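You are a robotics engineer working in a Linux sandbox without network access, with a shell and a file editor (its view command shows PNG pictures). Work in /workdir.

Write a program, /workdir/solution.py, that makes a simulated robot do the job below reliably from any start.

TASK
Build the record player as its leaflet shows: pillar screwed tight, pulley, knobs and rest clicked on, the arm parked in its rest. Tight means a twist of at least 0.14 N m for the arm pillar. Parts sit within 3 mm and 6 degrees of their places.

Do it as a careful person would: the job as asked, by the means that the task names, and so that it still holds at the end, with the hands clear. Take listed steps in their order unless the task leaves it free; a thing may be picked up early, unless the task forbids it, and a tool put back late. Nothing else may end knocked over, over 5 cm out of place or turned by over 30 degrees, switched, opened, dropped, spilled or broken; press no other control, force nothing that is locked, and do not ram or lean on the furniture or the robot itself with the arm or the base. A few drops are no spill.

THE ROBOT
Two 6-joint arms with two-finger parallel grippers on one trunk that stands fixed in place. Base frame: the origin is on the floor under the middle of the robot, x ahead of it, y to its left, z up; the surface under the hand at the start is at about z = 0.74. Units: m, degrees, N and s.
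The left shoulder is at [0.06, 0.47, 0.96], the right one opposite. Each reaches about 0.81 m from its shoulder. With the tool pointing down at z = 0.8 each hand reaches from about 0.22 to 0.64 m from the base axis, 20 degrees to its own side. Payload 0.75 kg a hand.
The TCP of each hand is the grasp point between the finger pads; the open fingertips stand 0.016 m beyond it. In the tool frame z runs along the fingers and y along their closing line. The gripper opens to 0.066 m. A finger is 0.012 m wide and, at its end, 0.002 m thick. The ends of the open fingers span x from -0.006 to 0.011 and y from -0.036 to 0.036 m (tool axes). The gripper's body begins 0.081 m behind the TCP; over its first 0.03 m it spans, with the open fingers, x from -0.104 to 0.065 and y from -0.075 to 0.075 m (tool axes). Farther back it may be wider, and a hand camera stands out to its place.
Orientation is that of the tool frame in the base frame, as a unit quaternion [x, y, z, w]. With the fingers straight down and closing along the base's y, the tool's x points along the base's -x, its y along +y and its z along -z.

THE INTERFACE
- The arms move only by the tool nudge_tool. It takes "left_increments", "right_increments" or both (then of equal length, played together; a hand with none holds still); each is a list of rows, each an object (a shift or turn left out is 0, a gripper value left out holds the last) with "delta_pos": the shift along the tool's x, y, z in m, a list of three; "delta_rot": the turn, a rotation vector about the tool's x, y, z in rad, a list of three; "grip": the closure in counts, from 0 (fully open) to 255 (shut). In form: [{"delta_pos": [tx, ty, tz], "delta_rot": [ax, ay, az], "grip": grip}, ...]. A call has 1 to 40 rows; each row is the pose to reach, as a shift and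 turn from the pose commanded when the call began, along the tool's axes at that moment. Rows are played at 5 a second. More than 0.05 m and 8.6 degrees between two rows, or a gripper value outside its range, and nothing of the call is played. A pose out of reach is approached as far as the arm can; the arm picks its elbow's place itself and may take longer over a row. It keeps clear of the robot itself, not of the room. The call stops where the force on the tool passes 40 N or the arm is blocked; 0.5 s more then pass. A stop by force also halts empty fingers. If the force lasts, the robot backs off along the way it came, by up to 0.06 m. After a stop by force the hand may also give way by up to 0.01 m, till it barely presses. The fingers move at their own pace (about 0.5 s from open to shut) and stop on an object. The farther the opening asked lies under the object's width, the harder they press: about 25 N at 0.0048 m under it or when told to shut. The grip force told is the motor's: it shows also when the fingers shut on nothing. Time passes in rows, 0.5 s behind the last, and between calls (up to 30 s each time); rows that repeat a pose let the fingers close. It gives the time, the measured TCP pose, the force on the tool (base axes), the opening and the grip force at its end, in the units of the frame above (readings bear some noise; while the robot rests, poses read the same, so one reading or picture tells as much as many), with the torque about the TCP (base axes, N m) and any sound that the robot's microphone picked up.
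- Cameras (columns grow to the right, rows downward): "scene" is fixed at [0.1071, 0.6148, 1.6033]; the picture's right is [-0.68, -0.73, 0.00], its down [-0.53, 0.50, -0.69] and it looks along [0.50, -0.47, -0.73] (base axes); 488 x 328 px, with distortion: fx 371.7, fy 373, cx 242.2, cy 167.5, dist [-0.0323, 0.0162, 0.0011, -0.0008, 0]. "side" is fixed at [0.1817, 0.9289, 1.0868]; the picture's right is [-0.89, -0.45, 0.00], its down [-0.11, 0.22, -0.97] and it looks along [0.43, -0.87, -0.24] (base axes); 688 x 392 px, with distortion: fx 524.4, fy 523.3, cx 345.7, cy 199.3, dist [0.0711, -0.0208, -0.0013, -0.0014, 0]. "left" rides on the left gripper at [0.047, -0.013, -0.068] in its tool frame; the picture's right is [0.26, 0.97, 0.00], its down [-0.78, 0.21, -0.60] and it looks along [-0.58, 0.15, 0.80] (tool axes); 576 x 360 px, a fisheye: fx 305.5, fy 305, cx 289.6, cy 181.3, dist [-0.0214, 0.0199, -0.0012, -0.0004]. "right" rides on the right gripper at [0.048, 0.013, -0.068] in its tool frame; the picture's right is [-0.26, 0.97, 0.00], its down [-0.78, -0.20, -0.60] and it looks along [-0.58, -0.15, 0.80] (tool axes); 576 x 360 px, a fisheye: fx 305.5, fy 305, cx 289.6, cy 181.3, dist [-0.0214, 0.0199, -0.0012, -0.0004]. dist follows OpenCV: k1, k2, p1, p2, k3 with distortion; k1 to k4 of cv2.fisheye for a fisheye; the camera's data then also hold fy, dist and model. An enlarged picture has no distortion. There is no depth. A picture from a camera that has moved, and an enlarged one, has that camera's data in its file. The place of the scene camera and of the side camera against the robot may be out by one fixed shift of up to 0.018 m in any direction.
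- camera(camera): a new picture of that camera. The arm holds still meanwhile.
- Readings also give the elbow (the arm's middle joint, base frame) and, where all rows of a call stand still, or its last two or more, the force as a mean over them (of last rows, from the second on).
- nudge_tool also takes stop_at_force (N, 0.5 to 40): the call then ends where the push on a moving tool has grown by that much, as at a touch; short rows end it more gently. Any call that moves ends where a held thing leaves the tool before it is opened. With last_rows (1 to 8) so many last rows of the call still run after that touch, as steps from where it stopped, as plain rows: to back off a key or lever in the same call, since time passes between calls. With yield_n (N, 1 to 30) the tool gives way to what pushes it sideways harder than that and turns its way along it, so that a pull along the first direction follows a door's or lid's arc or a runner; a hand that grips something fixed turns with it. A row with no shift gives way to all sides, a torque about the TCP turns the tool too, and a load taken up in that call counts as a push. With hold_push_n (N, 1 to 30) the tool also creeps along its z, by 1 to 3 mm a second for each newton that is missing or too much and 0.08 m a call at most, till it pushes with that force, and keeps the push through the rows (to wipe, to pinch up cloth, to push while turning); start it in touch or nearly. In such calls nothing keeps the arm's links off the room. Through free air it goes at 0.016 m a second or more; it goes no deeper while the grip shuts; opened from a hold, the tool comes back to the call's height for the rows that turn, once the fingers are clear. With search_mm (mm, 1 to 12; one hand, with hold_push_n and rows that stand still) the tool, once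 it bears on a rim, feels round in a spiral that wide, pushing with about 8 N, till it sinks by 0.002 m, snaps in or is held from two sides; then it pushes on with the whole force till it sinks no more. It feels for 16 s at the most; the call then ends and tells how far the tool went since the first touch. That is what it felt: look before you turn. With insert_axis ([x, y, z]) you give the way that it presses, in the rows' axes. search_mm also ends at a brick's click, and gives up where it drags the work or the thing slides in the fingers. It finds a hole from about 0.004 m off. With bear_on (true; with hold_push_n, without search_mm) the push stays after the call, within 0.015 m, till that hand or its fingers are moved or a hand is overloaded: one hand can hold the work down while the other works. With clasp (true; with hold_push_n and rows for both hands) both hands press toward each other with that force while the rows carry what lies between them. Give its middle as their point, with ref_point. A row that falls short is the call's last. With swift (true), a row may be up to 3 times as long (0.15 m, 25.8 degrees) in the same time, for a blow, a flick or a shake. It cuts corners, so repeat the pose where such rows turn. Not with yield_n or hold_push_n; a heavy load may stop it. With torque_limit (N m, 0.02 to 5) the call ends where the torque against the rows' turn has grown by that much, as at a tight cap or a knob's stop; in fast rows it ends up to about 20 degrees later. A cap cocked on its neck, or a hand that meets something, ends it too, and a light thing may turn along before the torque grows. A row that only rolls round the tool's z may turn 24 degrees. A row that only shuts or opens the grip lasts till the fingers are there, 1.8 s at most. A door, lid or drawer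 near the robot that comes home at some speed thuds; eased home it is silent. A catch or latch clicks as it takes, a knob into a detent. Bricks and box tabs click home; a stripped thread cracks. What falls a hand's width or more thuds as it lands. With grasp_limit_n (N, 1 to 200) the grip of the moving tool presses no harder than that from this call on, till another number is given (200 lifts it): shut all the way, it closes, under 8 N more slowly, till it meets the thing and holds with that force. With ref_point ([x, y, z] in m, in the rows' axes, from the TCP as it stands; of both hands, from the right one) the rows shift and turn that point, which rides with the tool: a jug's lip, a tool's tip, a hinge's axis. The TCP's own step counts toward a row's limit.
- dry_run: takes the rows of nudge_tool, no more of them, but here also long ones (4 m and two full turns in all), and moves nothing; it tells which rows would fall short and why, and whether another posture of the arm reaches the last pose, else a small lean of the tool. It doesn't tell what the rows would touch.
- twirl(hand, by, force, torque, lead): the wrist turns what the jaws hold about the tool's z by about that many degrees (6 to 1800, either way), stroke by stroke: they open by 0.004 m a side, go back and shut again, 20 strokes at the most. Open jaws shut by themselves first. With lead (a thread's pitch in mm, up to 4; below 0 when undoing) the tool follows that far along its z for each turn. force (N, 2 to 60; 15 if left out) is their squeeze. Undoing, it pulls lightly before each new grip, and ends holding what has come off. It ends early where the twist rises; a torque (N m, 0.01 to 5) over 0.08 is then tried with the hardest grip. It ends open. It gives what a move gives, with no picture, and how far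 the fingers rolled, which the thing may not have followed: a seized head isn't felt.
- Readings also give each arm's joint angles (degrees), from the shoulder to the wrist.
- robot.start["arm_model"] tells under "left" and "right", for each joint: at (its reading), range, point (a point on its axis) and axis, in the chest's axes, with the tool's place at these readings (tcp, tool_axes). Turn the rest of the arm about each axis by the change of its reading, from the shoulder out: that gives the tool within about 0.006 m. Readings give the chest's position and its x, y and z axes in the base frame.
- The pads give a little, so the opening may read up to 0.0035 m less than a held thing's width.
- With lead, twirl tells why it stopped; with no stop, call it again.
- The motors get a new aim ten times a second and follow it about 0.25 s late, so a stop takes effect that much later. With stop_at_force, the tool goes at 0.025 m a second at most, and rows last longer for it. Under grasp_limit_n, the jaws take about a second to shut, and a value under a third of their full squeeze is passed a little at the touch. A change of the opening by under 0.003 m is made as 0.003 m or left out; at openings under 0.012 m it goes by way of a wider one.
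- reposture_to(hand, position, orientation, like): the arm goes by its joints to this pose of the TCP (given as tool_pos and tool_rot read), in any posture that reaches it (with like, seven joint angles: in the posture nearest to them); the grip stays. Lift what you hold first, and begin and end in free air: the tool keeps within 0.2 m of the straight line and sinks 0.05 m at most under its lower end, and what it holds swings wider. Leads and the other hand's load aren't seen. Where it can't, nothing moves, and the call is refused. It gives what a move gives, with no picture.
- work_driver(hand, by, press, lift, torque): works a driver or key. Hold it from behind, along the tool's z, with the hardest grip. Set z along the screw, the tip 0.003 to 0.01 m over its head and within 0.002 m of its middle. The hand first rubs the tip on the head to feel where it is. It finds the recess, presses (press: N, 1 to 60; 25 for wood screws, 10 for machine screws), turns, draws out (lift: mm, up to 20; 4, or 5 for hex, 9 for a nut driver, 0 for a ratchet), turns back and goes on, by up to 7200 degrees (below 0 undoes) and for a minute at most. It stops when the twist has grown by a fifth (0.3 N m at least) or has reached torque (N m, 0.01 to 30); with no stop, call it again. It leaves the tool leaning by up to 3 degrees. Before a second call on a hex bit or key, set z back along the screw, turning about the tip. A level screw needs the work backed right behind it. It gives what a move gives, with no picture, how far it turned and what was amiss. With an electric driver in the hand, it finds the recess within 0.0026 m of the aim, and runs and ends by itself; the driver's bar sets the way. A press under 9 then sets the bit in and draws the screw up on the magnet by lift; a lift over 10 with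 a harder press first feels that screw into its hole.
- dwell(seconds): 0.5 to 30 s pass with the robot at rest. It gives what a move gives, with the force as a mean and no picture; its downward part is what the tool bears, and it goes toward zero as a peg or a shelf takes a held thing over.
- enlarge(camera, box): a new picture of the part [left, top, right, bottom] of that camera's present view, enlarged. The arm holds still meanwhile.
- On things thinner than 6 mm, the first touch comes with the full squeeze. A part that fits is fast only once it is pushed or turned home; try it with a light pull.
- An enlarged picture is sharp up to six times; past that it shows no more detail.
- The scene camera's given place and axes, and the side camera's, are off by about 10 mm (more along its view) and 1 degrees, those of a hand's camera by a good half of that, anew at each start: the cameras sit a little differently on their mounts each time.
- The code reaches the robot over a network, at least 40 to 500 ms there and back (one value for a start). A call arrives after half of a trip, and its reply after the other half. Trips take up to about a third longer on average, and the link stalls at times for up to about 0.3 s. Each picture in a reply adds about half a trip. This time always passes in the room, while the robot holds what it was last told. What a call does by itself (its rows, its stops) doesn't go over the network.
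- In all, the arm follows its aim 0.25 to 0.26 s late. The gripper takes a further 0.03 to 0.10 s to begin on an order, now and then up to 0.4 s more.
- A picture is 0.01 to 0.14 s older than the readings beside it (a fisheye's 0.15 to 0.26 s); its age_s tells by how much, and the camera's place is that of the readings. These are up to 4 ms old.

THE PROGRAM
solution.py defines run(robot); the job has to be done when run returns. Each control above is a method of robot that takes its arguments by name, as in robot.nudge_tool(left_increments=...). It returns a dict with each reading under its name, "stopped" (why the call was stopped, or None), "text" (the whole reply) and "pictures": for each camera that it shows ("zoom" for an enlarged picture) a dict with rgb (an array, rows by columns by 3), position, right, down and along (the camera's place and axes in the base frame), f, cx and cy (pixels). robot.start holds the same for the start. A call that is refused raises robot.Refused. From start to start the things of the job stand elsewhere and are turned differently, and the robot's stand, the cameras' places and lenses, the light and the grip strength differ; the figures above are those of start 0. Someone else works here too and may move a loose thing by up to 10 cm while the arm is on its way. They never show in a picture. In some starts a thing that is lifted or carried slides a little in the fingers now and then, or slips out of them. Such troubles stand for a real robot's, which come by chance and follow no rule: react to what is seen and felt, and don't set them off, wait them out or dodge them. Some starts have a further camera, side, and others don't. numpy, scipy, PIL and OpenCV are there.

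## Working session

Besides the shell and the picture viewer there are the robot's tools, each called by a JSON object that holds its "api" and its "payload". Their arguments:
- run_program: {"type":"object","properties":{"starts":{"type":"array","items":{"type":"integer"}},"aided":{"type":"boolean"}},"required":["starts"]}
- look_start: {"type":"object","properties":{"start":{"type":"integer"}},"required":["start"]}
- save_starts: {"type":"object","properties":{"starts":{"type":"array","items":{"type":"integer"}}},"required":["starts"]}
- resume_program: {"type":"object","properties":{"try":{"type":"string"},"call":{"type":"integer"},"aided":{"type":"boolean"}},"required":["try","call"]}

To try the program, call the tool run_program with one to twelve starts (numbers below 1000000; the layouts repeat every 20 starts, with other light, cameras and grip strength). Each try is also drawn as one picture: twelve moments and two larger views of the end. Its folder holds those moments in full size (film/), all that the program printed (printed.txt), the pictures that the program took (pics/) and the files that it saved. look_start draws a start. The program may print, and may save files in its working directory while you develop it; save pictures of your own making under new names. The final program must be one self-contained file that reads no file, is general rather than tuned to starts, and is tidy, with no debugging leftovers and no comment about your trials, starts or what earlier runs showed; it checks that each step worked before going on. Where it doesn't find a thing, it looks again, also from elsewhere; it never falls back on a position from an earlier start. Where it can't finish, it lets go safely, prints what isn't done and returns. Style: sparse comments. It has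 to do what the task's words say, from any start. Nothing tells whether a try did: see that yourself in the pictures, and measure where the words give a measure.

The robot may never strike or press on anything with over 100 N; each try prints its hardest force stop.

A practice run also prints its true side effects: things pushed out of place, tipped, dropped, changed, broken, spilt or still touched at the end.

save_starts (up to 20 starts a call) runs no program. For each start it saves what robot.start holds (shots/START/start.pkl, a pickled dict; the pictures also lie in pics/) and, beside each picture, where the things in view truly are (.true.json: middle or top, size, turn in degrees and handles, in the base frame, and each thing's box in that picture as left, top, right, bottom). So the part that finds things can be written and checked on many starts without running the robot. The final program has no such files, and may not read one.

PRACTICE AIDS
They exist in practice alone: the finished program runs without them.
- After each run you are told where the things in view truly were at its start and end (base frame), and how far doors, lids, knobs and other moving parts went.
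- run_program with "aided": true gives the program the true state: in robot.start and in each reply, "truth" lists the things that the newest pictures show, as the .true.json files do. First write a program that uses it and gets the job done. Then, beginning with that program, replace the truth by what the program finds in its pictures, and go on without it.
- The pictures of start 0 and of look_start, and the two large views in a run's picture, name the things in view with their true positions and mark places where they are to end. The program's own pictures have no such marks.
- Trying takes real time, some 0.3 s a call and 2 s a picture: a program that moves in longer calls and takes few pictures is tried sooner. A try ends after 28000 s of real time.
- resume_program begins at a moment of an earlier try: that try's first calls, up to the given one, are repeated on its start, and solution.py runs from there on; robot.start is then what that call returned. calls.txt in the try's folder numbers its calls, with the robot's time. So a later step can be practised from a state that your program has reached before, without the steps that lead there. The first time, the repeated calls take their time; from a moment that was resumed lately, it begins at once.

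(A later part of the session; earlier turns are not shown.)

```bash
cd /workdir; cat src/a_geom.py src/b_vision.py
```

```text
import copy
import itertools

import cv2
import numpy as np
from scipy.optimize import least_squares
from scipy.spatial import ConvexHull
from scipy.spatial.transform import Rotation

MM = 0.001
EX, EY, EZ = np.eye(3)
inv = np.linalg.inv
norm = np.linalg.norm


def unit(v):
    v = np.asarray(v, float)
    return v / (norm(v, axis=-1, keepdims=True) + 1e-12)


def rot(vec):
    return cv2.Rodrigues(np.asarray(vec, float))[0]


def rotvec(R):
    return Rotation.from_matrix(R).as_rotvec()


def turn(axis, degrees):
    return rot(np.asarray(axis, float) * np.radians(degrees))


def frame(R=None, p=(0, 0, 0)):
    M = np.eye(4)
    if R is not None:
        M[:3, :3] = R
    M[:3, 3] = p
    return M


def apply(M, points):
    return np.asarray(points) @ M[:3, :3].T + M[:3, 3]


def shifted(M, d):
    return frame(M[:3, :3], M[:3, 3] + d)


def angle(a, b):
    return np.degrees(np.arccos(np.clip(unit(a) @ unit(b), -1, 1)))


def heading(v):
    return np.degrees(np.arctan2(v[1], v[0]))


def wrap(degrees):
    return (degrees + 180) % 360 - 180


def swing(a, b):
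    """The shortest rotation that takes direction a to direction b."""
    return rot(unit(np.cross(a, b)) * np.radians(angle(a, b)))


def apart(A, B):
    """Distance in m and angle in degrees between two poses."""
    c = (np.trace(A[:3, :3].T @ B[:3, :3]) - 1) / 2
    return norm(A[:3, 3] - B[:3, 3]), np.degrees(np.arccos(np.clip(c, -1, 1)))


def step(M, x):
    """Pose M shifted by x[:3] and turned by x[3:], both along its own axes."""
    return M @ frame(rot(x[3:6]), x[:3])


def offset(A, B):
    """Pose B as a shift and turn from pose A, along A's axes."""
    D = inv(A) @ B
    return np.r_[D[:3, 3], rotvec(D[:3, :3])]
class View:
    """A picture with its lens and the camera's pose."""

    def __init__(self, picture, pose=None):
        self.rgb = np.asarray(picture["rgb"])
        self.focal = np.array([picture["f"], picture.get("fy", picture["f"])], float)
        self.centre = np.array([picture["cx"], picture["cy"]], float)
        self.model = picture.get("model")
        self.dist = np.array(picture.get("dist", [0] * 5), float)
        u, _, v = np.linalg.svd(np.array([picture[k] for k in ("right", "down", "along")], float).T)
        self.told = frame(u @ v, picture["position"])
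        self.pose = self.told if pose is None else pose
        self.blockers = []
        self._tones = {}

    def pixel(self, X):
        xy = X[..., :2]
        k = self.dist
        if self.model == "fisheye":
            r = norm(xy, axis=-1, keepdims=True) + 1e-12
            t = np.arctan2(r, X[..., 2:])
            xy = xy / r * t * np.polyval([k[3], k[2], k[1], k[0], 1], t * t)
        else:
            xy = xy / np.maximum(X[..., 2:], 1e-4)
            if self.model:
                r2 = np.minimum((xy * xy).sum(-1, keepdims=True), 2)
                xy = xy * (1 + r2 * (k[0] + r2 * k[1]))
        return xy * self.focal + self.centre

    def project(self, points):
        return self.pixel((np.asarray(points) - self.pose[:3, 3]) @ self.pose[:3, :3])

    def inside(self, uv, margin=2):
        h, w = self.rgb.shape[:2]
        return (uv[..., 0] > margin) & (uv[..., 0] < w - 1 - margin) & (uv[..., 1] > margin) & (uv[..., 1] < h - 1 - margin)

    def tones(self, blur):
        if blur not in self._tones:
            self._tones[blur] = cv2.GaussianBlur(np.log(self.rgb.astype(np.float32) + 30), (0, 0), blur)
        return self._tones[blur]

    def grain(self, blur):
        """The direction of the edges near each pixel, as a vector at twice their angle."""
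        if ("grain", blur) not in self._tones:
            gy, gx = np.gradient(self.tones(1.0), axis=(0, 1))
            xx, yy, xy = (gx * gx).sum(2), (gy * gy).sum(2), (gx * gy).sum(2)
            field = np.dstack([xx - yy, 2 * xy]) / (xx + yy + 0.04 ** 2)[..., None]
            self._tones["grain", blur] = cv2.GaussianBlur(field, (0, 0), blur) * np.hypot(1, blur / 1.6)
        return self._tones["grain", blur]


def sample(image, uv, border=cv2.BORDER_REPLICATE):
    flat = uv.reshape(len(uv), -1, 2).astype(np.float32)
    out = cv2.remap(image, flat[..., 0], flat[..., 1], cv2.INTER_LINEAR, borderMode=border)
    return out.reshape(uv.shape[:-1] + image.shape[2:])


class Solid:
    """A convex body."""

    def __init__(self, corners, paint=None):
        hull = ConvexHull(corners)
        self.corners = np.asarray(corners)[hull.vertices]
        self.planes = hull.equations[np.unique(np.round(hull.equations, 5), axis=0, return_index=True)[1]]
        self.paint = paint

    def hides(self, eye, points, grow=-0.12 * MM):
        n, d = self.planes[:, :3], self.planes[:, 3] - grow
        start, slope = n @ eye + d, (points - eye) @ n.T
        t = -start / np.where(np.abs(slope) < 1e-12, 1e-12, slope)
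        enter = np.where(slope < 0, t, 0).max(1)
        return np.maximum(enter, 0) < np.where(slope >= 0, t, 1).min(1).clip(max=1)

    def gap(self, points):
        return (points @ self.planes[:, :3].T + self.planes[:, 3]).max(-1)


class Shape:
    """A rigid thing as convex solids and the edges that show on it; built in mm."""

    def __init__(self, pitch=1.5):
        self.pitch = pitch
        self.solids, self.limbs = [], []
        self.points, self.tangents = np.zeros((0, 3)), np.zeros((0, 3))
        self.facing = np.zeros((0, 3))

    def _edge(self, points, tangents, at, facing=(0, 0, 0)):
        at = np.eye(4) if at is None else at
        self.points = np.vstack([self.points, apply(at, points) * MM])
        self.tangents = np.vstack([self.tangents, tangents @ at[:3, :3].T])
        self.facing = np.vstack([self.facing, np.broadcast_to(facing, points.shape) @ at[:3, :3].T])

    def line(self, a, b, at=None, pitch=None, facing=(0, 0, 0)):
        a, b = np.array(a, float), np.array(b, float)
        n = max(2, int(norm(b - a) / (pitch or self.pitch) + 0.37))
        t = (np.arange(n)[:, None] + 0.5) / n
        self._edge(a + t * (b - a), np.tile(unit(b - a), (n, 1)), at, facing)

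    def outline(self, corners, at=None, pitch=None):
        for a, b in zip(corners, np.roll(corners, 1, 0)):
            self.line(a, b, at, pitch)

    def ring(self, r, z, at=None, facing=0, pitch=None):
        n = max(14, int(2 * np.pi * r / (pitch or self.pitch)))
        a = (np.arange(n) + 0.5) * 2 * np.pi / n
        c, s = np.cos(a), np.sin(a)
        self._edge(np.c_[r * c, r * s, z + 0 * a], np.c_[-s, c, 0 * a], at, (0, 0, facing))

    def lathe(self, profile, paint, at=None, rings=None, pitch=None):
        """A convex body of revolution through the (radius, height) points."""
        at = np.eye(4) if at is None else at
        a = np.arange(24) * np.pi / 12
        self.solids.append(Solid(apply(at, np.vstack([np.c_[r * np.cos(a), r * np.sin(a), z + 0 * a] for r, z in profile])) * MM, paint))
        for i in range(len(profile)) if rings is None else rings:
            self.ring(*profile[i], at, pitch=pitch)
        for (r0, z0), (r1, z1) in zip(profile, profile[1:]):
            n = int(abs(z1 - z0) / (pitch or self.pitch) + 0.37)
            if n > 1:
                t = (np.arange(n) + 0.5) / n
                self.limbs.append((frame(at[:3, :3], at[:3, 3] * MM), (r0 + t * (r1 - r0)) * MM, (z0 + t * (z1 - z0)) * MM))

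    def block(self, x, y, z, paint, at=None, edges=True, pitch=None):
        corners = np.array(list(itertools.product(x, y, z)), float)
        self.solids.append(Solid(apply(np.eye(4) if at is None else at, corners) * MM, paint))
        for i, j in itertools.combinations(range(8), 2):
            if edges and i ^ j in (1, 2, 4):
                self.line(corners[i], corners[j], at, pitch)

    def add(self, other, pose):
        """Join another shape, placed at a pose in m."""
        R = pose[:3, :3]
        self.points = np.vstack([self.points, apply(pose, other.points)])
        self.tangents = np.vstack([self.tangents, other.tangents @ R.T])
        self.facing = np.vstack([self.facing, other.facing @ R.T])
        self.solids += [Solid(apply(pose, s.corners), s.paint) for s in other.solids]
        self.limbs += [(pose @ at, r, z) for at, r, z in other.limbs]
        return self

    @property
    def corners(self):
        return np.vstack([s.corners for s in self.solids])

    def edges(self, eye):
        """Edge samples and their tangents for an eye at this place, and which of them face it."""
        points, tangents = [self.points], [self.tangents]
        for at, r, z in self.limbs:
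            e = (eye - at[:3, 3]) @ at[:3, :3]
            half = np.arccos(np.clip(r / (np.hypot(e[0], e[1]) + 1e-9), 0, 1))
            for a in (np.arctan2(e[1], e[0]) + half, np.arctan2(e[1], e[0]) - half):
                points.append(apply(at, np.c_[r * np.cos(a), r * np.sin(a), z]))
                tangents.append(np.where(half[:, None] > 0, at[:3, 2], 0))
        points = np.vstack(points)
        front = np.ones(len(points), bool)
        front[:len(self.points)] = ((eye - self.points) * self.facing).sum(1) >= 0
        return points, np.vstack(tangents), front


def visible_edges(view, shape, pose):
    """Indices, places, pixels and picture normals of the edge samples that show in a view."""
    to_camera = inv(view.pose) @ pose
    eye = inv(to_camera)[:3, 3]
    points, tangents, front = shape.edges(eye)
    X = apply(to_camera, points)
    uv = view.pixel(X)
    keep = np.flatnonzero(front & view.inside(uv, 3) & (X[:, 2] > 0.01) & (norm(np.cross(unit(points - eye), tangents), axis=1) > 0.15))
    for solid in shape.solids:
        keep = keep[~solid.hides(eye, points[keep])]
    for solid, place, grow in view.blockers:
        to_solid = inv(place) @ pose
        keep = keep[~solid.hides(apply(to_solid, eye), apply(to_solid, points[keep]), grow)]
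    along = unit(view.pixel(apply(to_camera, points[keep] + 1e-5 * tangents[keep])) - uv[keep])
    return keep, points[keep], uv[keep], np.c_[-along[:, 1], along[:, 0]]


def find_edges(view, uv, normals, reach, first=False):
    """For each sample, the offset along its normal to the likeliest (or first) picture edge, and that edge's strength."""
    stride = max(0.5, reach / 12)
    offsets = np.arange(-reach * 1.6, reach * 1.6 + 1e-6, stride)
    image = view.tones(0.8 if reach < 9 else 1.6 if reach < 20 else 3.0)
    sideways = np.c_[normals[:, 1], -normals[:, 0]][:, None] * max(1.5, reach / 6)
    spots = uv[:, None] + offsets[None, :, None] * normals[:, None]
    slope = np.gradient(sum(sample(image, spots + k * sideways) for k in (-1, 0, 1)) / 3, axis=1)
    strength = norm(slope, axis=2) / stride * (1 if reach < 9 else 1.5 if reach < 20 else 2.4)
    a, b, c = strength[:, :-2], strength[:, 1:-1], strength[:, 2:]
    merit = ((b >= a) & (b > c)) * b ** 2 / (b ** 2 + 0.05 ** 2)
    merit *= np.exp(-5 * (np.cumsum(merit ** 2, axis=1) - merit ** 2) if first else -(offsets[1:-1] / reach) ** 2)
    rows, best = np.arange(len(uv)), merit.argmax(1)
    a, b, c = a[rows, best], b[rows, best], c[rows, best]
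    fine = np.clip(0.5 * (a - c) / np.minimum(a - 2 * b + c, -1e-9), -0.5, 0.5)
    return offsets[1:-1][best] + fine * stride, (merit.max(1) > 0) * b ** 2 / (b ** 2 + 0.035 ** 2)


def edge_jacobian(view, pose, points, uv, normals):
    to_camera = inv(view.pose) @ pose
    X = apply(to_camera, points)
    shift = np.stack([((view.pixel(X + 1e-6 * axis) - uv) * normals).sum(1) / 1e-6 for axis in to_camera[:3, :3].T], 1)
    return np.c_[shift, np.cross(points, shift)]


def scan(view, shape, pose, shifts, blur):
    """How well the shape's edges lie on the picture's, for each of many shifts of its pose."""
    _, points, _, n = visible_edges(view, shape, pose)
    if len(points) < 8:
        return np.zeros(len(shifts))
    every = max(1, len(points) // 90)
    points, n = points[::every], n[::every]
    found = sample(view.grain(blur), view.project(apply(pose, points)[None] + shifts[:, None]), cv2.BORDER_CONSTANT)
    return (found * np.c_[n[:, 0] ** 2 - n[:, 1] ** 2, 2 * n[:, 0] * n[:, 1]]).sum(2).mean(1)


def grid(reach, pitch, axes=(EX, EY)):
    ticks = np.arange(-round(reach / pitch), round(reach / pitch) + 1) * pitch
    return np.array(list(itertools.product(ticks, repeat=len(axes)))) @ np.array(axes)


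def refine(views, shape, pose, reaches=(9, 6, 4, 3, 2), doubt=(0.05, 20), first=False, anchor=None):
    """Fit a shape's edges to the pictures', straying from the anchor by about doubt (m, degrees). Gives the pose and the share of edges met."""
    prior = np.diag(np.r_[np.broadcast_to(doubt[0], 3), np.radians(np.broadcast_to(doubt[1], 3))] ** -2.0)
    anchor = pose if anchor is None else anchor
    for reach in reaches:
        found = []
        for view in views:
            _, points, uv, normals = visible_edges(view, shape, pose)
            if len(points):
                grain = 0.1 * MM * view.focal[0] / norm(apply(pose, points) - view.pose[:3, 3], axis=1)
                worth = min(1, 40 / len(points)) / (grain ** 2 + (0.25 * reach) ** 2)
                found.append((*find_edges(view, uv, normals, reach, first), worth, edge_jacobian(view, pose, points, uv, normals)))
        if not found:
            return pose, 0.0
        offsets, strength, worth, J = (np.concatenate(x) for x in zip(*found))
        x, pull = np.zeros(6), prior @ offset(pose, anchor)
        for _ in range(5):
            weights = strength * worth / (1 + ((offsets - J @ x) / (0.35 * reach)) ** 2) ** 2
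            x = np.linalg.solve(J.T @ (J * weights[:, None]) + prior, J.T @ (weights * offsets) + pull)
        pose = step(pose, x)
    return pose, float(np.mean(strength * np.exp(-((offsets - J @ x) / max(1, reach / 2)) ** 2 / 2)))


def search(view, shape, pose, doubt):
    """The pose shifted across the line of sight to where the shape shows best."""
    ray = pose[:3, 3] - view.pose[:3, 3]
    across = swing(view.pose[:3, 2], ray) @ view.pose[:3, :2]
    pixel = norm(ray) / view.focal[0]
    blur = 3 if doubt / pixel < 70 else 6
    shifts = grid(doubt, blur * pixel, across.T)
    score = scan(view, shape, pose, shifts, blur) * (1 - 0.15 * (norm(shifts, axis=1) / doubt) ** 2)
    return shifted(pose, shifts[score.argmax()])
```

```bash
cd /workdir; cat src/c_shapes.py src/d_arm.py
```

```text
ALONG_Y = frame(turn(EX, -90))
MOTOR, IDLER_PIN, BEARING = (-71.0, 20.8), (-71.0, 46.6), (-39.8, 5.0)
KNOB_SHAFTS, STUD, PEG = [(-104.8, -75.8), (30.1, -75.8)], (80.3, 55.0), (80.3, -22.1)


def at(x, y, z=0):
    return frame(None, (x, y, z))


def plate_rim(pitch):
    s = Shape(pitch)
    s.outline([(-122, -92, 0), (122, -92, 0), (122, 92, 0), (-122, 92, 0)][::-1])
    return s


def plinth_shape():
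    s = Shape(0.9).add(plate_rim(2.7), np.eye(4))

    def pin(place, r, foot, top, chamfer):
        s.lathe([(r, foot), (r, top - chamfer), (r - chamfer, top)], "steel", at(*place), (1, 2))

    s.block((-125, 125), (-95, 95), (-39, -1.5), "brown", edges=False)
    s.block((-122, 122), (-92, 92), (-1.5, 0), "cream", edges=False)
    s.lathe([(4.9, 0), (4.9, 1.9)], "black", at(*MOTOR))
    s.lathe([(6, 0), (6, 1.9)], "steel", at(*IDLER_PIN))
    s.lathe([(8.2, 0), (8.2, 3.45), (8.2, 16.3)], "brass", at(*BEARING))
    s.ring(6.3, 16.3, at(*BEARING))
    pin(MOTOR, 2, 1.9, 12.3, 0.7)
    pin(IDLER_PIN, 3, 1.9, 16.3, 0.8)
    for shaft in KNOB_SHAFTS:
        pin(shaft, 3, 0, 10.6, 0.8)
    pin(STUD, 4, 0, 10.2, 1)
    s.block((-2.55, 2.55), (-2.55, 2.55), (0, 8), "steel", at(*PEG))
    return s


def bored(s, r, height, top=None):
    s.ring(r, 0, facing=-1)
    s.ring(top or r, height, facing=1)
    return s


def pulley_shape():
    s = Shape(0.8)
    s.lathe([(6.5, 0), (6.92, 0.4), (6.92, 13.6), (6.5, 14)], "brass", rings=(1, 2))
    return bored(s, 3.02, 14)


def idler_shape():
    s = Shape(1.2)
    s.lathe([(17, 0.2), (17.75, 0.9), (17.75, 10.1), (17, 10.8)], "red", rings=(1, 2))
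    s.lathe([(13.4, 0), (13.4, 11)], "steel")
    return bored(s, 4.2, 11)


def knob_shape():
    s = Shape(1)
    s.lathe([(11, 0), (11, 10)], "white")
    s.lathe([(10.95, 10), (10.95, 14.9), (9.45, 16.5)], "brass", rings=(1, 2))
    s.ring(4.2, 0, facing=-1)
    return s


def platter_shape():
    s = Shape(4)
    s.lathe([(75.5, 0), (75.5, 21.2)], "steel")
    s.lathe([(72, 21.2), (72, 22.1)], "brown", rings=(1,))
    s.lathe([(19.1, 22.1), (19.1, 36.9), (16, 40.1)], "white", pitch=1.5)
    return s


def pillar_shape():
    s = Shape(1)
    s.lathe([(13.5, 0), (13.5, 13.4)], "black")
    s.lathe([(11.05, 13.4), (11.05, 17.9), (11.05, 32)], "black", rings=(1, 2))
    return bored(s, 4.4, 32, 5.4)


def rest_shape():
    s = Shape(1)
    s.block((-6.75, 6.75), (-6.75, 6.75), (0, 8.9), "black")
    s.block((-6.75, 6.75), (-6.75, 6.75), (8.9, 36.8), "black")
    for side in (1, -1):
        s.block((side * 5.6, side * 6.9), (-7.2, 7.2), (36.8, 46), "black", edges=False)
        s.outline([(side * 6.8, y, z) for y, z in ((-7.2, 36.8), (7.2, 36.8), (7.2, 46), (-7.2, 46))])
    s.ring(3.3, 0, facing=-1)
    return s


def tone_arm_shape():
    s = Shape(1.5)
    axis = shifted(ALONG_Y, (0, 0, 9.2))
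    s.lathe([(11, 0), (11, 18), (10.2, 18.8)], "steel", rings=(0, 1))
    s.lathe([(2.8, -12.2), (3.75, -11.2), (3.75, 0)], "steel", rings=(1, 2))
    s.lathe([(4, -106.4), (4, -10)], "steel", axis, (0,))
    s.lathe([(4, 10), (4, 38.6), (3, 39.6)], "steel", axis, (1,))
    s.block((-2.7, 2.7), (-119.4, -106.4), (6.5, 11.9), "black", pitch=1)
    return s


def weight_shape():
    s = Shape(1)
    s.lathe([(11.2, 0), (11.65, 0.4), (11.65, 17.6), (11.2, 18)], "brass", rings=(1, 2))
    return bored(s, 5.4, 18)


def head_shape():
    s = Shape(1)
    s.block((-8.9, 8.9), (-32, 0), (-7.15, 6.35), "red")
    s.block((-7.5, 7.5), (-29.2, -5.4), (-11.6, -7.15), "yellow")
    s.outline([(-3.2, 0, -3.2), (3.2, 0, -3.2), (3.2, 0, 3.2), (-3.2, 0, 3.2)])
    for x in (-5, 5):
        s.ring(1.5, 6.75, at(x, -22.6), facing=1)
    return s


def finger_point(side, width, x, z, outer=False):
    return x, side * (width / MM / 2 + (1.75 + 0.425 * (16 - z) if outer else 0.096 * (16 - z))), z


def finger_edges(width):
    s = Shape(1.2)
    for side in (1, -1):
        def p(*where):
            return finger_point(side, width, *where)
        s.line(p(8.6, 16), p(-1.4, 16), pitch=0.8)
        s.line(p(8.6, 16), p(16.2, -24))
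        s.line(p(-1.4, 16), p(-19, -34))
        s.line(p(8.6, 16, True), p(15.4, -20, True))
        s.line(p(2.4, -1.6), p(7, -25.6), pitch=2)
        s.line(p(2.4, -1.6), p(-8.2, -31.6), pitch=2)
    return s


def finger_solids(width):
    """Each finger as its tapering end and its root."""
    solids = []
    for side in (1, -1):
        tip = [finger_point(side, width, x, 16, outer) for x in (8.6, -1.4) for outer in (False, True)]
        knee = [finger_point(side, width, x, -28, outer) for x in (17, -17) for outer in (False, True)]
        root = [(x, side * (width / MM / 2 + y), z) for x, z in ((26, -42), (26, -58), (-27, -56), (20, -81), (-20, -81)) for y in (5, 24)]
        solids += [Solid(np.array(tip + knee) * MM), Solid(np.array(knee + root) * MM)]
    return solids


def finger_cloud(width):
    """Points on the two fingers' ends, close enough together to catch a pin."""
    points = [finger_point(side, width, x, z, outer) for side in (1, -1) for z in (16, 12, 8, 4, 0, -5, -10, -16) for outer in (False, True)
              for x in np.linspace(-1.4 - 0.353 * (16 - z), 8.6 + 0.19 * (16 - z), 4)]
    return np.array(points) * MM


def body_cloud(width):
    """Coarser points on the rest of the hand: finger roots, rail, cameras and wrist."""
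    half = width / MM / 2
    roots = [(x, side * (half + y), z) for side in (1, -1) for z, xs, ys in ((-26, (-16, 0, 16), (4, 19)), (-40, (-21, 2, 25), (5, 23)), (-57, (-27, 0, 26), (7, 24))) for x in xs for y in ys]
    boxes = [((-20, 0, 20), np.linspace(-75, 75, 11), (-81, -105)), ((38, 52, 66), (-25, -12, 0, 12, 25), (-72, -96)),
             ((-104, -85, -66, -45), (-30, -15, 0, 15, 30), (-95,)), ((-104,), (-30, 0, 30), (-115, -135)), ((-35, 0, 35), (-30, 0, 30), (-140, -180, -220))]
    return np.array(roots + [p for box in boxes for p in itertools.product(*box)], float) * MM
UPPER_ARM, FOREARM, HAND, ELBOW_SET = 0.30589, 0.29993, 0.19982, 11.31
FULL_OPENING = 0.066
TIP = np.array([3.6, 0, 16]) * MM
STIFFNESS = np.array([75, 310, 300, 48, 80, 20])
BACKLASH = np.array([0.1, 0.55, 0.3, 0.2, 0.22, 0.15])
DOWN = np.diag([-1.0, 1.0, -1.0])


def spin(axis, degrees):
    """Rotations about a base axis (1 for y, 2 for z), for any array of angles."""
    c, s = np.cos(np.radians(degrees)), np.sin(np.radians(degrees))
    i, j = (2, 0) if axis == 1 else (0, 1)
    R = np.zeros(np.shape(degrees) + (3, 3))
    R[..., axis, axis], R[..., i, i], R[..., j, j], R[..., i, j], R[..., j, i] = 1, c, c, -s, s
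    return R


def tool_pose(shoulder, q):
    q = np.asarray(q, float)
    waist = spin(2, q[..., 0])
    forearm = waist @ spin(1, q[..., 1] + q[..., 2])
    M = np.zeros(q.shape[:-1] + (4, 4))
    M[..., :3, :3] = forearm @ spin(2, q[..., 3]) @ spin(1, q[..., 4]) @ spin(2, q[..., 5])
    M[..., :3, 3] = shoulder + UPPER_ARM * (waist @ spin(1, q[..., 1] + ELBOW_SET))[..., 2] + FOREARM * forearm[..., 2] + HAND * M[..., :3, 2]
    M[..., 3, 3] = 1
    return M


def joint_angles(shoulder, M):
    """The joint angles with the elbow up and the forearm rolled least, and the wrist's distance from the shoulder."""
    w = M[..., :3, 3] - HAND * M[..., :3, 2] - shoulder
    d = norm(w, axis=-1)
    waist = np.degrees(np.arctan2(w[..., 1], w[..., 0]))
    slope = np.degrees(np.arccos(w[..., 2] / d))
    upper, fore = (slope + sign * np.degrees(np.arccos(np.clip((a * a + d * d - b * b) / (2 * a * d), -1, 1)))
                   for sign, a, b in ((-1, UPPER_ARM, FOREARM), (1, FOREARM, UPPER_ARM)))
    Q = np.swapaxes(spin(2, waist) @ spin(1, fore), -1, -2) @ M[..., :3, :3]
    s = np.where(Q[..., 0, 2] < 0, -1, 1)
    wrist = np.degrees([np.arctan2(s * Q[..., 1, 2], s * Q[..., 0, 2]), s * np.arccos(np.clip(Q[..., 2, 2], -1, 1)), np.arctan2(s * Q[..., 2, 1], -s * Q[..., 2, 0])])
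    return np.stack([waist, upper - ELBOW_SET, fore - upper + ELBOW_SET, *wrist], -1), d


def jacobian(shoulder, q, point):
    """How a point of the tool shifts and the tool turns for each radian of each joint."""
    here, there = tool_pose(shoulder, q), tool_pose(shoulder, q + np.degrees(1e-6) * np.eye(6))
    return np.array([np.r_[apply(M, point) - apply(here, point), rotvec(M[:3, :3] @ here[:3, :3].T)] for M in there]).T / 1e-6


def straight(A, B, stride=0.03, degrees=7.0):
    distance, turned = apart(A, B)
    n = int(max(1, np.ceil(distance / stride), np.ceil(turned / degrees)))
    r = rotvec(A[:3, :3].T @ B[:3, :3])
    return [frame(A[:3, :3] @ rot(r * i / n), A[:3, 3] + (B[:3, 3] - A[:3, 3]) * i / n) for i in range(1, n + 1)]


class Arm:
    """One arm with its camera. Poses are true ones: the joints' offsets and the camera's seat are taken out."""

    def __init__(self, robot, side, readings):
        self.robot, self.side, self.readings = robot, side, readings
        self.sign = 1 if side == "left" else -1
        self.shoulder = np.array([0.06, 0.47 * self.sign, 0.96])
        self.lens = View(robot.start["pictures"][side])
        self.offsets = np.zeros(6)
        self.seat_error = np.zeros(6)
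        self.seats = [inv(self.read()) @ self.lens.told]
        self.command, self.slack, self.sag = self.read(), np.zeros(6), np.zeros(6)
        self.heard = ""

    def __getitem__(self, key):
        return np.array(self.readings[f"{self.side}_{key}"])

    def read(self):
        return frame(Rotation.from_quat(self["tool_rot"]).as_matrix(), self["tool_pos"])

    def correction(self, read, offsets=None):
        q = joint_angles(self.shoulder, read)[0]
        return tool_pose(self.shoulder, q + (self.offsets if offsets is None else offsets)) @ inv(tool_pose(self.shoulder, q))

    def true(self, read):
        return self.correction(read) @ read

    def as_read(self, pose):
        return self.correction(pose, -self.offsets) @ pose

    @property
    def pose(self):
        return self.true(self.read())

    @property
    def aim(self):
        return self.true(self.command)

    @property
    def mount(self):
        seats = np.array(self.seats)
        return step(frame(Rotation.from_matrix(seats[:, :3, :3]).mean().as_matrix(), seats[:, :3, 3].mean(0)), self.seat_error)

    def joints(self, poses):
        q, stretch = joint_angles(self.shoulder, poses)
        return q - self.offsets, stretch

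    def strain(self, poses):
        """A cost for how near its limits the arm is at these poses; infinite beyond them."""
        q, stretch = self.joints(poses)
        room = np.stack([(0.6 - stretch) / 0.025, (stretch - 0.17) / 0.05, (67 - q[..., 1]) / 8, (75 - np.abs(q[..., 3])) / 25,
                         (121 - q[..., 4]) / 10, (np.abs(q[..., 4]) - 12) / 12, (166 - np.abs(q[..., 5])) / 15, (100 - np.abs(q[..., 0])) / 10])
        return np.where((room > 0).all(0), ((1 - room.clip(0, 1)) ** 2).sum(0), np.inf)

    def call(self, control, **options):
        reply = getattr(self.robot, control)(**options)
        self.readings.update(reply)
        self.heard += " ".join(line for line in reply["text"].splitlines() if line.startswith("heard"))
        return reply

    def play(self, commands, grip=None, **options):
        """Run rows to these poses as the motors read them; tell why they stopped, if they did."""
        for i in range(0, len(commands), 40):
            moves = [inv(self.command) @ M for M in commands[i:i + 40]]
            rows = [{"delta_pos": D[:3, 3].tolist(), "delta_rot": rotvec(D[:3, :3]).tolist()} for D in moves]
            if grip is not None:
                rows[0]["grip"] = int(np.clip(round(255 * (1 - grip / FULL_OPENING)), 0, 255))
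            stopped = self.call("nudge_tool", **{f"{self.side}_increments": rows}, **options)["stopped"]
            for change in np.diff(joint_angles(self.shoulder, np.array([self.command] + commands[i:i + 40]))[0], axis=0):
                self.slack = np.clip(self.slack + change, -BACKLASH, BACKLASH)
            self.command = self.read() if stopped else self.command @ moves[-1]
            if stopped:
                return stopped
        return None

    def move(self, *poses, stride=0.03, rest=1, **options):
        commands = [self.command]
        for pose in poses:
            commands += straight(commands[-1], self.as_read(pose), stride)
        return self.play(commands[1:] + commands[-1:] * rest, **options)

    def settle(self, pose, point=TIP, within=0.7 * MM, loose=EZ, tries=8, **options):
        """Move to a pose and work off the sag and friction until a point of the tool is in place; it may be twice as far off in the loose direction."""
        stopped, goal = self.move(pose, stride=0.008, **options), self.as_read(pose)
        scale = np.diag(np.repeat((1 / within, 1 / 0.02), 3))
        scale[:3, :3] -= 0.5 * np.outer(loose, loose) / within
        for _ in range(tries):
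            read = self.read()
            miss = scale @ np.r_[apply(goal, point) - apply(read, point), rotvec(goal[:3, :3] @ read[:3, :3].T)]
            if stopped or norm(miss) < 1:
                break
            J = scale @ jacobian(self.shoulder, joint_angles(self.shoulder, read)[0], point) * np.radians(1)
            change = np.linalg.solve(J.T @ J + np.diag((2.5 * BACKLASH) ** 2), J.T @ miss)
            change += 0.75 * np.tanh(np.abs(change) / 0.08) ** 2 * (BACKLASH * np.sign(change) - self.slack)
            stopped = self.play([tool_pose(self.shoulder, joint_angles(self.shoulder, self.command)[0] + change)], **options)
        return stopped

    def tare(self):
        """Note how far the joints hang from their command in free air."""
        self.sag = joint_angles(self.shoulder, self.command)[0] - joint_angles(self.shoulder, self.read())[0] - self.slack

    def bearing(self, pose, way, force, point):
        """The command under which the tool, on its way through a pose, bears on something with a force at a point."""
        q = joint_angles(self.shoulder, self.as_read(pose))[0]
        J = jacobian(self.shoulder, q, point)
        motion = np.degrees(np.linalg.solve(J, np.r_[way * 3 * MM, 0, 0, 0]))
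        return tool_pose(self.shoulder, q + self.sag + 0.8 * BACKLASH * np.tanh(motion / 0.1) + np.degrees(J[:3].T @ force / STIFFNESS))

    def bear(self, pose, way, force, point=TIP, stir=0.0, **options):
        """Push along a way from a pose; with stir, feel round in circles of that width meanwhile."""
        commands = straight(self.command, self.bearing(pose, way, way * force, point), 0.005, 3)
        across = swing(EZ, way if way[2] > 0 else -way)
        for t in np.arange(1, 19) if stir else ():
            d = across @ (np.cos(t), np.sin(t), 0)
            size = min(t / 9, (18 - t) / 4, 1)
            commands.append(self.bearing(shifted(pose, d * size * stir), way + d * size, way * force + d * size * force * 0.4, point))
        return self.play(commands + commands[-1:], **options)

    def grip(self, opening, **options):
        self.play([self.command], opening, **options)
        return float(self["width"])

    def sweep(self, A, B):
        """Poses from A to B with the joints turning evenly."""
        a, b = (joint_angles(self.shoulder, M)[0] for M in (A, B))
        fine = tool_pose(self.shoulder, np.linspace(a, b, 41))
        lengths = np.array([apart(M, N) for M, N in zip(fine, fine[1:])]).max(0) * 40
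        return list(tool_pose(self.shoulder, np.linspace(a, b, int(max(lengths / (0.028, 6.8))) + 2)[1:-1])) + [B]

    def view(self, box=None):
        if box is None:
            picture = self.robot.camera(camera=self.side)["pictures"][self.side]
        else:
            picture = self.robot.enlarge(camera=self.side, box=[int(round(b)) for b in box])["pictures"]["zoom"]
        view = View(picture)
        view.read, view.width = self.read(), float(self["width"])
        self.seats.append(inv(view.read) @ view.told)
        return self.place(view)

    def place(self, view):
        """Give a picture of this hand its true pose, and the fingers as things in the way."""
        view.pose = step(self.correction(view.read) @ view.told, self.seat_error)
        view.tool = view.pose @ inv(self.mount)
        view.blockers = [(solid, view.tool, 0.5 * MM) for solid in finger_solids(view.width)]
        return view

    def zoom(self, point, radius):
        """An enlarged picture of what lies within a radius of a point."""
        X = apply(inv(self.pose @ self.mount), point)
        size = np.array(self.lens.rgb.shape[1::-1])
        half = np.clip(self.lens.focal[0] * np.arctan2(radius, norm(X)), size[0] / 12, size[1] / 2 - 1)
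        middle = np.clip(self.lens.pixel(X), half, size - half)
        return self.view([*(middle - half), *(middle + half)])
```

```bash
cd /workdir; cat src/e_room.py src/f_calib.py src/g_parts.py; cat dev/dv.py dev/lab.py
```

```text
TABLE, BOARD, PLATE = 0.74, 0.75, 0.792
CRUISE = 0.875
WIDE = (118, 0, 458, 310)


class Relief:
    """The height of everything on the table, as a map."""
    CELL, LOW, SIZE = 1.0 * MM, np.array([0.05, -0.8]), (950, 1600)

    def __init__(self, placed):
        self.height = np.full(self.SIZE, TABLE, np.float32)
        for shape, pose in placed:
            for solid in shape.solids:
                self.lay(solid, pose)
        self._grown = {}

    def lay(self, solid, pose):
        corners = (apply(pose, solid.corners)[:, :2] - self.LOW) / self.CELL
        low, high = (np.clip(c, 0, self.SIZE).astype(int) for c in (corners.min(0), corners.max(0) + 2))
        x, y = (self.LOW[k] + np.arange(low[k], high[k]) * self.CELL for k in (0, 1))
        top, bottom = np.full((len(x), len(y)), 9.0), np.zeros((len(x), len(y)))
        for plane in solid.planes @ inv(pose):
            z = -(plane[0] * x[:, None] + plane[1] * y + plane[3]) / (plane[2] if abs(plane[2]) > 1e-6 else 1e-6)
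            if plane[2] > -1e-6:
                top = np.minimum(top, z)
            else:
                bottom = np.maximum(bottom, z)
        patch = self.height[low[0]:high[0], low[1]:high[1]]
        patch[:] = np.maximum(patch, np.where(top >= bottom, top, 0))

    def under(self, points, radius=0.0):
        """The greatest height within a radius of each point."""
        k = 2 * round(radius / self.CELL) + 1
        if k not in self._grown:
            self._grown[k] = cv2.dilate(self.height, cv2.getStructuringElement(cv2.MORPH_ELLIPSE if k < 12 else cv2.MORPH_RECT, (k, k)))
        cells = np.clip(np.round((np.asarray(points)[..., :2] - self.LOW) / self.CELL).astype(int), 0, np.array(self.SIZE) - 1)
        return self._grown[k][cells[..., 0], cells[..., 1]]

    def clearance(self, poses, cloud, radius):
        points = cloud @ np.swapaxes(poses[..., :3, :3], -1, -2) + poses[..., None, :3, 3]
        return (points[..., 2] - self.under(points, radius)).min(-1)


def lowest(poses, cloud):
    return (poses[..., 2, :3] @ cloud.T).min(-1) + poses[..., 2, 3]


def raised(arm, pose, cloud, level):
    """The pose lifted until the cloud is above a level, and drawn in as far as the arm's reach asks."""
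    pose = shifted(pose, EZ * max(0, level - lowest(pose, cloud)))
    wrist = pose[:3, 3] - HAND * pose[:3, 2] - arm.shoulder
    out = norm(wrist[:2]) - np.sqrt(0.597 ** 2 - wrist[2] ** 2)
    return shifted(pose, -max(0, out) * unit(wrist * (1, 1, 0)))


def travel(arm, goal, load=None, level=CRUISE, **options):
    """Go up, across and down to a pose; load is a cloud of held points in the tool's frame."""
    cloud = np.vstack([finger_cloud(FULL_OPENING), body_cloud(FULL_OPENING)] + ([] if load is None else [load]))
    start = arm.aim
    top, above = (arm.as_read(raised(arm, pose, cloud, level)) for pose in (start, goal))
    across = [raised(arm, M, cloud, level - 0.015) for M in arm.sweep(top, above)]
    commands = [arm.command]
    for command in [top] + across + [arm.as_read(goal)]:
        if max(np.divide(apart(commands[-1], command), (0.5 * MM, 0.2))) > 1:
            commands += straight(commands[-1], command, 0.035, 8)
    return arm.play(commands[1:] + commands[-1:] * 2, **options)


def viewpoints(arm, point, distance, tilts=range(-10, 50, 10), yaws=range(-135, 136, 15)):
    """Tool poses that show a point above the fingertips, with the tilt and yaw of each."""
    tilt, yaw = np.array(list(itertools.product(tilts, yaws)), float).T
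    mount = arm.mount
    ray = mount[:3, :3] @ unit((0, -0.27, 1))
    poses = np.tile(np.eye(4), (len(tilt), 1, 1))
    poses[:, :3, :3] = spin(2, heading(point - arm.shoulder)) @ spin(1, -tilt) @ spin(2, yaw) @ DOWN
    poses[:, :3, 3] = point - poses[:, :3, :3] @ (mount[:3, 3] + distance * ray)
    return poses, tilt, yaw
PLINTH = plinth_shape()
PLATE_RIM = plate_rim(8)


def spot_plinth(view):
    """Rough plinth poses in a picture of the whole table, the likeliest first."""
    shifts, found = grid(0.28, 0.008), []
    for yaw in range(0, 180, 5):
        pose = frame(turn(EZ, yaw), (0.52, 0, PLATE))
        score = scan(view, PLATE_RIM, pose, shifts, 2)
        found.append((score.max(), shifted(pose, shifts[score.argmax()])))
    return max(found, key=lambda f: f[0])[1]


def fit_plinth(view, guess, doubt, either_way=False):
    """The plinth's pose in one picture of a hand, from a guess that may be off by some distance."""
    ray, tries = guess[:3, 3] - view.pose[:3, 3], []
    shifts = grid(doubt, 0.004)
    for yaw, farther in itertools.product((-5, 0, 5) if doubt > 0.02 else (0,), (-0.06, 0, 0.06) if doubt > 0.02 else (0,)):
        pose = shifted(guess @ frame(turn(EZ, yaw)), farther * ray)
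        score = scan(view, PLATE_RIM, pose, shifts, 5)
        tries.append((score.max(), shifted(pose, shifts[score.argmax()])))
    pose = refine([view], PLATE_RIM, max(tries, key=lambda t: t[0])[1], (24, 18, 12))[0]
    pose = refine([view], PLATE_RIM, pose, (8.5, 8, 6, 4), first=True)[0]
    ways = [pose, pose @ frame(turn(EZ, 180))] if either_way else [pose]
    fits = [refine([view], PLINTH, way, (3, 3, 2, 2, 1.5)) for way in ways]
    return max(fits, key=lambda f: f[1])


def fit_fingers(arm, views):
    """The camera's seat on the hand, from where the open fingers show."""
    shape, own = finger_edges(FULL_OPENING), [copy.copy(view) for view in views]
    for view in own:
        view.pose, view.blockers = arm.mount, []
    shifts = grid(0.024, 0.0016, (EX, EY, EZ))
    pose = frame(None, shifts[sum(scan(view, shape, np.eye(4), shifts, 3) for view in own[:3]).argmax()])
    pose, met = refine(own, shape, pose, (6, 4, 3, 2, 2, 1.5), (0.01, 0.8))
    return offset(step(arm.mount, -arm.seat_error), inv(pose) @ arm.mount), met


def solve_offsets(sightings, plinths, seats):
    """Adjust the arms' joint offsets and camera seats, and the plinth's poses, until all sightings of it agree."""
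    arms = list(seats)

    def misfit(x):
        own = {arm: x[12 * i:12 * i + 12] for i, arm in enumerate(arms)}
        poses = [step(pose, dx) for pose, dx in zip(plinths, x[12 * len(arms):].reshape(-1, 6))]
        errors = [np.r_[poses[0][2, 3] - PLATE, poses[0][:2, 2]] / (0.002, 0.015, 0.015)]
        for arm, y in own.items():
            errors += [y[:6] / (0.5, 0.5, 0.5, 2.5, 2.5, 2.5), (y[6:] - seats[arm]) / np.repeat((0.5 * MM, 0.004), 3)]
        for arm, view, seen, k in sightings:
            camera = step(arm.correction(view.read, own[arm][:6]) @ view.told, own[arm][6:])
            e = offset(camera @ seen, poses[k]) / np.repeat((0.3 * MM, 0.002), 3)
            errors.append(e / (1 + (e / 3) ** 2) ** 0.25)
        return np.concatenate(errors)

    start = np.concatenate([np.r_[arm.offsets, arm.seat_error] for arm in arms] + [np.zeros(6 * len(plinths))])
    x = least_squares(misfit, start, x_scale="jac", max_nfev=25).x
    for i, arm in enumerate(arms):
        arm.offsets, arm.seat_error = x[12 * i:12 * i + 6], x[12 * i + 6:12 * i + 12]
    return [step(pose, dx) for pose, dx in zip(plinths, x[12 * len(arms):].reshape(-1, 6))]
def pinches(point, closing, width, bite=4):
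    """Grasps (tool pose in the part's frame, width) on a point, from all round a closing line; in mm."""
    grasps = []
    for side, degrees in itertools.product((1, -1), np.arange(0, 360, 7.5)):
        z = turn(closing, degrees) @ (EY if closing[2] else -EZ)
        R = np.c_[np.cross(side * closing, z), side * closing, z]
        grasps.append((frame(R, (np.array(point) + bite * z) * MM - R @ TIP), width * MM))
    return grasps


def spins(count):
    return np.array([frame(turn(EZ, 360 * i / count)) for i in range(count)])


class Part:
    """A kind of part: its shape, the ways to hold it and how it goes onto the plinth."""

    def __init__(self, name, shape, grasps, folds, seats, depth, way=-EZ, lays=(np.eye(3),)):
        self.name, self.shape, self.spins = name, shape, spins(folds)
        self.grasps, self.widths = (np.array(x) for x in zip(*grasps))
        self.seats = [frame(seat[:3, :3], seat[:3, 3] * MM) for seat in seats]
        self.depth, self.way = depth * MM, way
        self.cloud = shape.corners
        self.middle = (self.cloud.min(0) + self.cloud.max(0)) / 2
        self.lays = [frame(R, -R @ self.middle * (1, 1, 0) - (self.cloud @ R[2]).min() * EZ) for R in lays]
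        self.radius = norm(self.cloud - self.middle, axis=1).max()


PULLEY = Part("pulley", pulley_shape(), pinches((0, 0, 8), EX, 13.8), 24, [at(*MOTOR, 2)], 10.3)
IDLER = Part("idler wheel", idler_shape(), pinches((0, 0, 6.5), EX, 35.5, 3), 24, [at(*IDLER_PIN, 2)], 14.3)
KNOB = Part("knob", knob_shape(), pinches((0, 0, 9), EX, 22), 24, [at(*shaft, 0) for shaft in KNOB_SHAFTS], 10.6)
PLATTER = Part("platter", platter_shape(), pinches((0, 0, 30), EX, 38.2), 24, [at(*BEARING, 3)], 16)
PILLAR = Part("pillar", pillar_shape(), pinches((0, 0, 24), EX, 22.1), 24, [at(*STUD, 0)], 10.2)
REST = Part("arm rest", rest_shape(), pinches((0, 0, 26), EX, 13.5) + pinches((0, 0, 26), EY, 13.5), 2, [at(*PEG, 0)], 8)
TONE_ARM = Part("tone arm", tone_arm_shape(), pinches((0, 0, 10), EX, 22), 1, [at(*STUD, 32)], 12.2)
WEIGHT = Part("balance weight", weight_shape(), pinches((0, 0, 9), EX, 23.3), 24, [shifted(ALONG_Y, (STUD[0], STUD[1] + 11, 41.2))], 28.6, -EY)
HEAD = Part("pickup head", head_shape(), pinches((0, -16, 0), EX, 17.8), 1, [at(STUD[0], STUD[1] - 106.4, 41.2)], 13, EY)
PARTS = [PULLEY, IDLER, KNOB, PLATTER, PILLAR, REST, TONE_ARM, WEIGHT, HEAD]
import glob,pickle,json,time,sys,os
for f in sorted(glob.glob('/workdir/src/[a-y]_*.py')): exec(compile(open(f).read(),f,'exec'))
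np.set_printoptions(precision=3,suppress=True,linewidth=170)
def shots(run):
    S=pickle.load(open(f'/workdir/runs/{run}/shots.pkl','rb'))
    for s in S:
        s['v']=View(s['p']); h=s['h']; r=s['r']
        if h in('left','right'): s['tool']=frame(Rotation.from_quat(r[h+'_tool_rot']).as_matrix(),r[h+'_tool_pos'])
    return S
def loadview(png):
    p=json.load(open(png[:-4]+'.json')); p['rgb']=cv2.imread(png)[:,:,::-1].copy(); return View(p)
def draw(view,items,scale=1,text=None):
    im=cv2.resize(view.rgb,None,fx=scale,fy=scale,interpolation=cv2.INTER_CUBIC) if scale!=1 else view.rgb.copy()
    im=np.ascontiguousarray(im)
    for (shape,pose),col in zip(items,[(255,0,255),(0,255,255),(255,255,0),(0,0,255)]*9):
        k,P,uv,n=visible_edges(view,shape,pose)
        for u in (uv+0.5)*scale-0.5: cv2.circle(im,tuple(int(x) for x in np.round(u*8)),8,col,-1,cv2.LINE_AA,3)
    if text: cv2.putText(im,text,(4,16),0,0.5,(255,255,0),1,cv2.LINE_AA)
    return im
def sheet(ims,cols=3,scale=1,out='/workdir/pics/m.png'):
    if scale!=1: ims=[cv2.resize(i,None,fx=scale,fy=scale,interpolation=cv2.INTER_AREA) for i in ims]
    h=max(i.shape[0] for i in ims);w=max(i.shape[1] for i in ims);rows=(len(ims)+cols-1)//cols
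    M=np.zeros((rows*h,cols*w,3),np.uint8)
    for k,i in enumerate(ims): M[k//cols*h:k//cols*h+i.shape[0],k%cols*w:k%cols*w+i.shape[1]]=i if i.ndim==3 else i[...,None]
    cv2.imwrite(out,M[:,:,::-1])
def sfit(view,shape,pose,reaches=(40,28,20,14,9,6,4,3,2,2),sig=(0.02,0.1)):
    lam=np.diag([1/sig[0]**2]*3+[1/sig[1]**2]*3)
    for reach in reaches:
        part=[]
        for v in group(view):
            k,P,uv,n=visible_edges(v,shape,pose)
            if len(k): part.append((*find_edges(v,uv,n,reach),edge_jacobian(v,pose,P,uv,n)))
        if not part: return pose,0
        d,w,J=[np.concatenate(x) for x in zip(*part)]; x=np.zeros(6)
        for _ in range(5):
            r=d-J@x; W=w/(1+(r/(reach*0.35))**2)**2/(reach*0.35)**2
            x=np.linalg.solve(J.T@(J*W[:,None])+lam,J.T@(W*d))
        pose=step(pose,x)
    return pose,float(np.mean(w*np.exp(-(d-J@x)**2/2)))
def group(v): return v if isinstance(v,(list,tuple)) else [v]
def bundle(build,par,free,views,poses,reaches=(6,4,3,3,2,2,2),sig=0.7):
    """joint fit of shape parameters and one pose for each view"""
    par=dict(par); poses=list(poses)
    for reach in reaches:
        shape=build(par); alt=[build({**par,k:par[k]+1e-3}) for k in free]; rows=[]
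        for g,M in zip(views,poses):
            part=[]
            for v in group(g):
                k,P,uv,n=visible_edges(v,shape,M)
                if not len(k): continue
                d,w=find_edges(v,uv,n,reach); J=edge_jacobian(v,M,P,uv,n)
                eye=apply(inv(M),v.pose[:3,3])
                Js=np.stack([(J[:,:3]*(a.edges(eye)[0][k]-P)).sum(1)/1e-3 for a in alt],1)
                part.append((J,Js,d,w))
            rows.append([np.concatenate(x) for x in zip(*part)])
        xs=[np.zeros(6) for _ in views]; y=np.zeros(len(free))
        for _ in range(4):
            H=np.eye(len(free))/sig**2; g=np.zeros(len(free)); keep=[]
            for (J,Js,d,w),x in zip(rows,xs):
                r=d-J@x-Js@y; W=w/(1+(r/(reach*0.4))**2)**2/(reach*0.4)**2
                A=inv(J.T@(J*W[:,None])+np.diag([1/0.01**2]*3+[1/0.05**2]*3)); B=J.T@(Js*W[:,None]); a=J.T@(W*d)
                H+=Js.T@(Js*W[:,None])-B.T@A@B; g+=Js.T@(W*d)-B.T@A@a; keep.append((A,B,a))
            y=np.linalg.solve(H,g); xs=[A@(a-B@y) for A,B,a in keep]
        for k,dy in zip(free,y): par[k]+=dy
        poses=[step(M,x) for M,x in zip(poses,xs)]
    sd=np.sqrt(np.diag(inv(H)))
    print(' '.join(f'{k}={par[k]:.2f}({s:.2f})' for k,s in zip(free,sd)))
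    return par,poses

def msfit(view,shape,M0,n=12,sp=0.006,sr=2,seed=0,**kw):
    rng=np.random.default_rng(seed); best=(M0,-1)
    for i in range(n):
        M=M0 if i==0 else step(M0,np.r_[rng.normal(size=3)*sp,np.radians(rng.normal(size=3)*sr)])
        r=sfit(view,shape,M,**kw)
        if r[1]>best[1]: best=r
    return best
exec(open('/workdir/dev/dv.py').read())
import io,traceback
G=globals()
def truth(robot,r=None):
    o={}
    for t in (r or robot.start).get('truth',[]): o.setdefault(t['name'],[]).append(t)
    return o
def pack(v):
    d={k:x for k,x in v.__dict__.items() if k not in('_tones','blockers','rgb')}; d['jpg']=cv2.imencode('.png',v.rgb)[1]; return d
def unpack(d):
    v=View.__new__(View); v.__dict__.update(d); v.rgb=cv2.imdecode(d['jpg'],1); v._tones={}
    v.blockers=[(s,v.tool,0.5*MM) for s in finger_solids(v.width)] if 'tool' in d else []; return v
def layout(i):
    seen={}
    for f in glob.glob(f'/workdir/shots/{i%20}/pics/*.true.json'):
        for t in json.load(open(f))['things']: seen[(t['name'],tuple(t['centre']))]=t
    return list(seen.values())
def start_no():
    try: return int(os.getcwd().split('start')[-1].split('_')[0])
    except Exception: return None
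LOG=[None]
def L(*a):
    if LOG[0] is None: LOG[0]=open('log.txt','a')
    print(*a,file=LOG[0],flush=True)
class Spy:
    def __init__(s,robot,n=0): s.robot,s.n,s.start,s.Refused,s.truth,s.t=robot,n,robot.start,robot.Refused,{},0
    def __getattr__(s,name):
        def f(**kw):
            try: r=getattr(s.robot,name)(**kw)
            except s.Refused as e: L('   REFUSED',name,e); raise
            s.n+=1; s.t=r.get('t',s.t); s.last=r
            s.truth.update(truth(None,r))
            opt={k:(len(v) if 'increments' in k else v) for k,v in kw.items()}
            open('texts.txt','a').write(f'--- {s.n} {name} {opt}\n{r.get("text")}\n')
            return r
        return f
def registry(robot):
    R={k:v for k,v in G.items() if isinstance(v,(type,Part,Shape)) and (not isinstance(v,type) or v.__module__==Part.__module__)}
    R.update({k+'.shape':v.shape for k,v in G.items() if isinstance(v,Part)}); R['robot']=robot; return R
def save(job,path):
    ids={id(v):k for k,v in registry(job.robot).items()}
    class P(pickle.Pickler):
        def persistent_id(s,o): return ids.get(id(o))
    View.__getstate__=lambda v:{**v.__dict__,'_tones':{}}
    P(open(path,'wb'),2).dump(job)
def load(path,robot=None):
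    R=registry(robot)
    class U(pickle.Unpickler):
        def persistent_load(s,k): return R[k]
    return U(open(path,'rb')).load()
def checkpoint(job,tag):
    save(job,f'ck_{job.robot.n}.pkl'); L(f'== CK {tag} call {job.robot.n} t {job.robot.t:.0f} cpu {time.process_time():.0f}')
PICS=[]
def show(view,items,text=''):
    k=len(glob.glob('v_*.jpg')); im=draw(view,items,1,f'{k} {text}'); cv2.imwrite('v_%03d.jpg'%k,im[:,:,::-1],[1,88]); return k
def mm(x): return np.round(np.asarray(x)*1000,1)
def dpose(A,B):
    x=offset(A,B); return f'{mm(x[:3])} {np.round(np.degrees(x[3:]),1)}'
```

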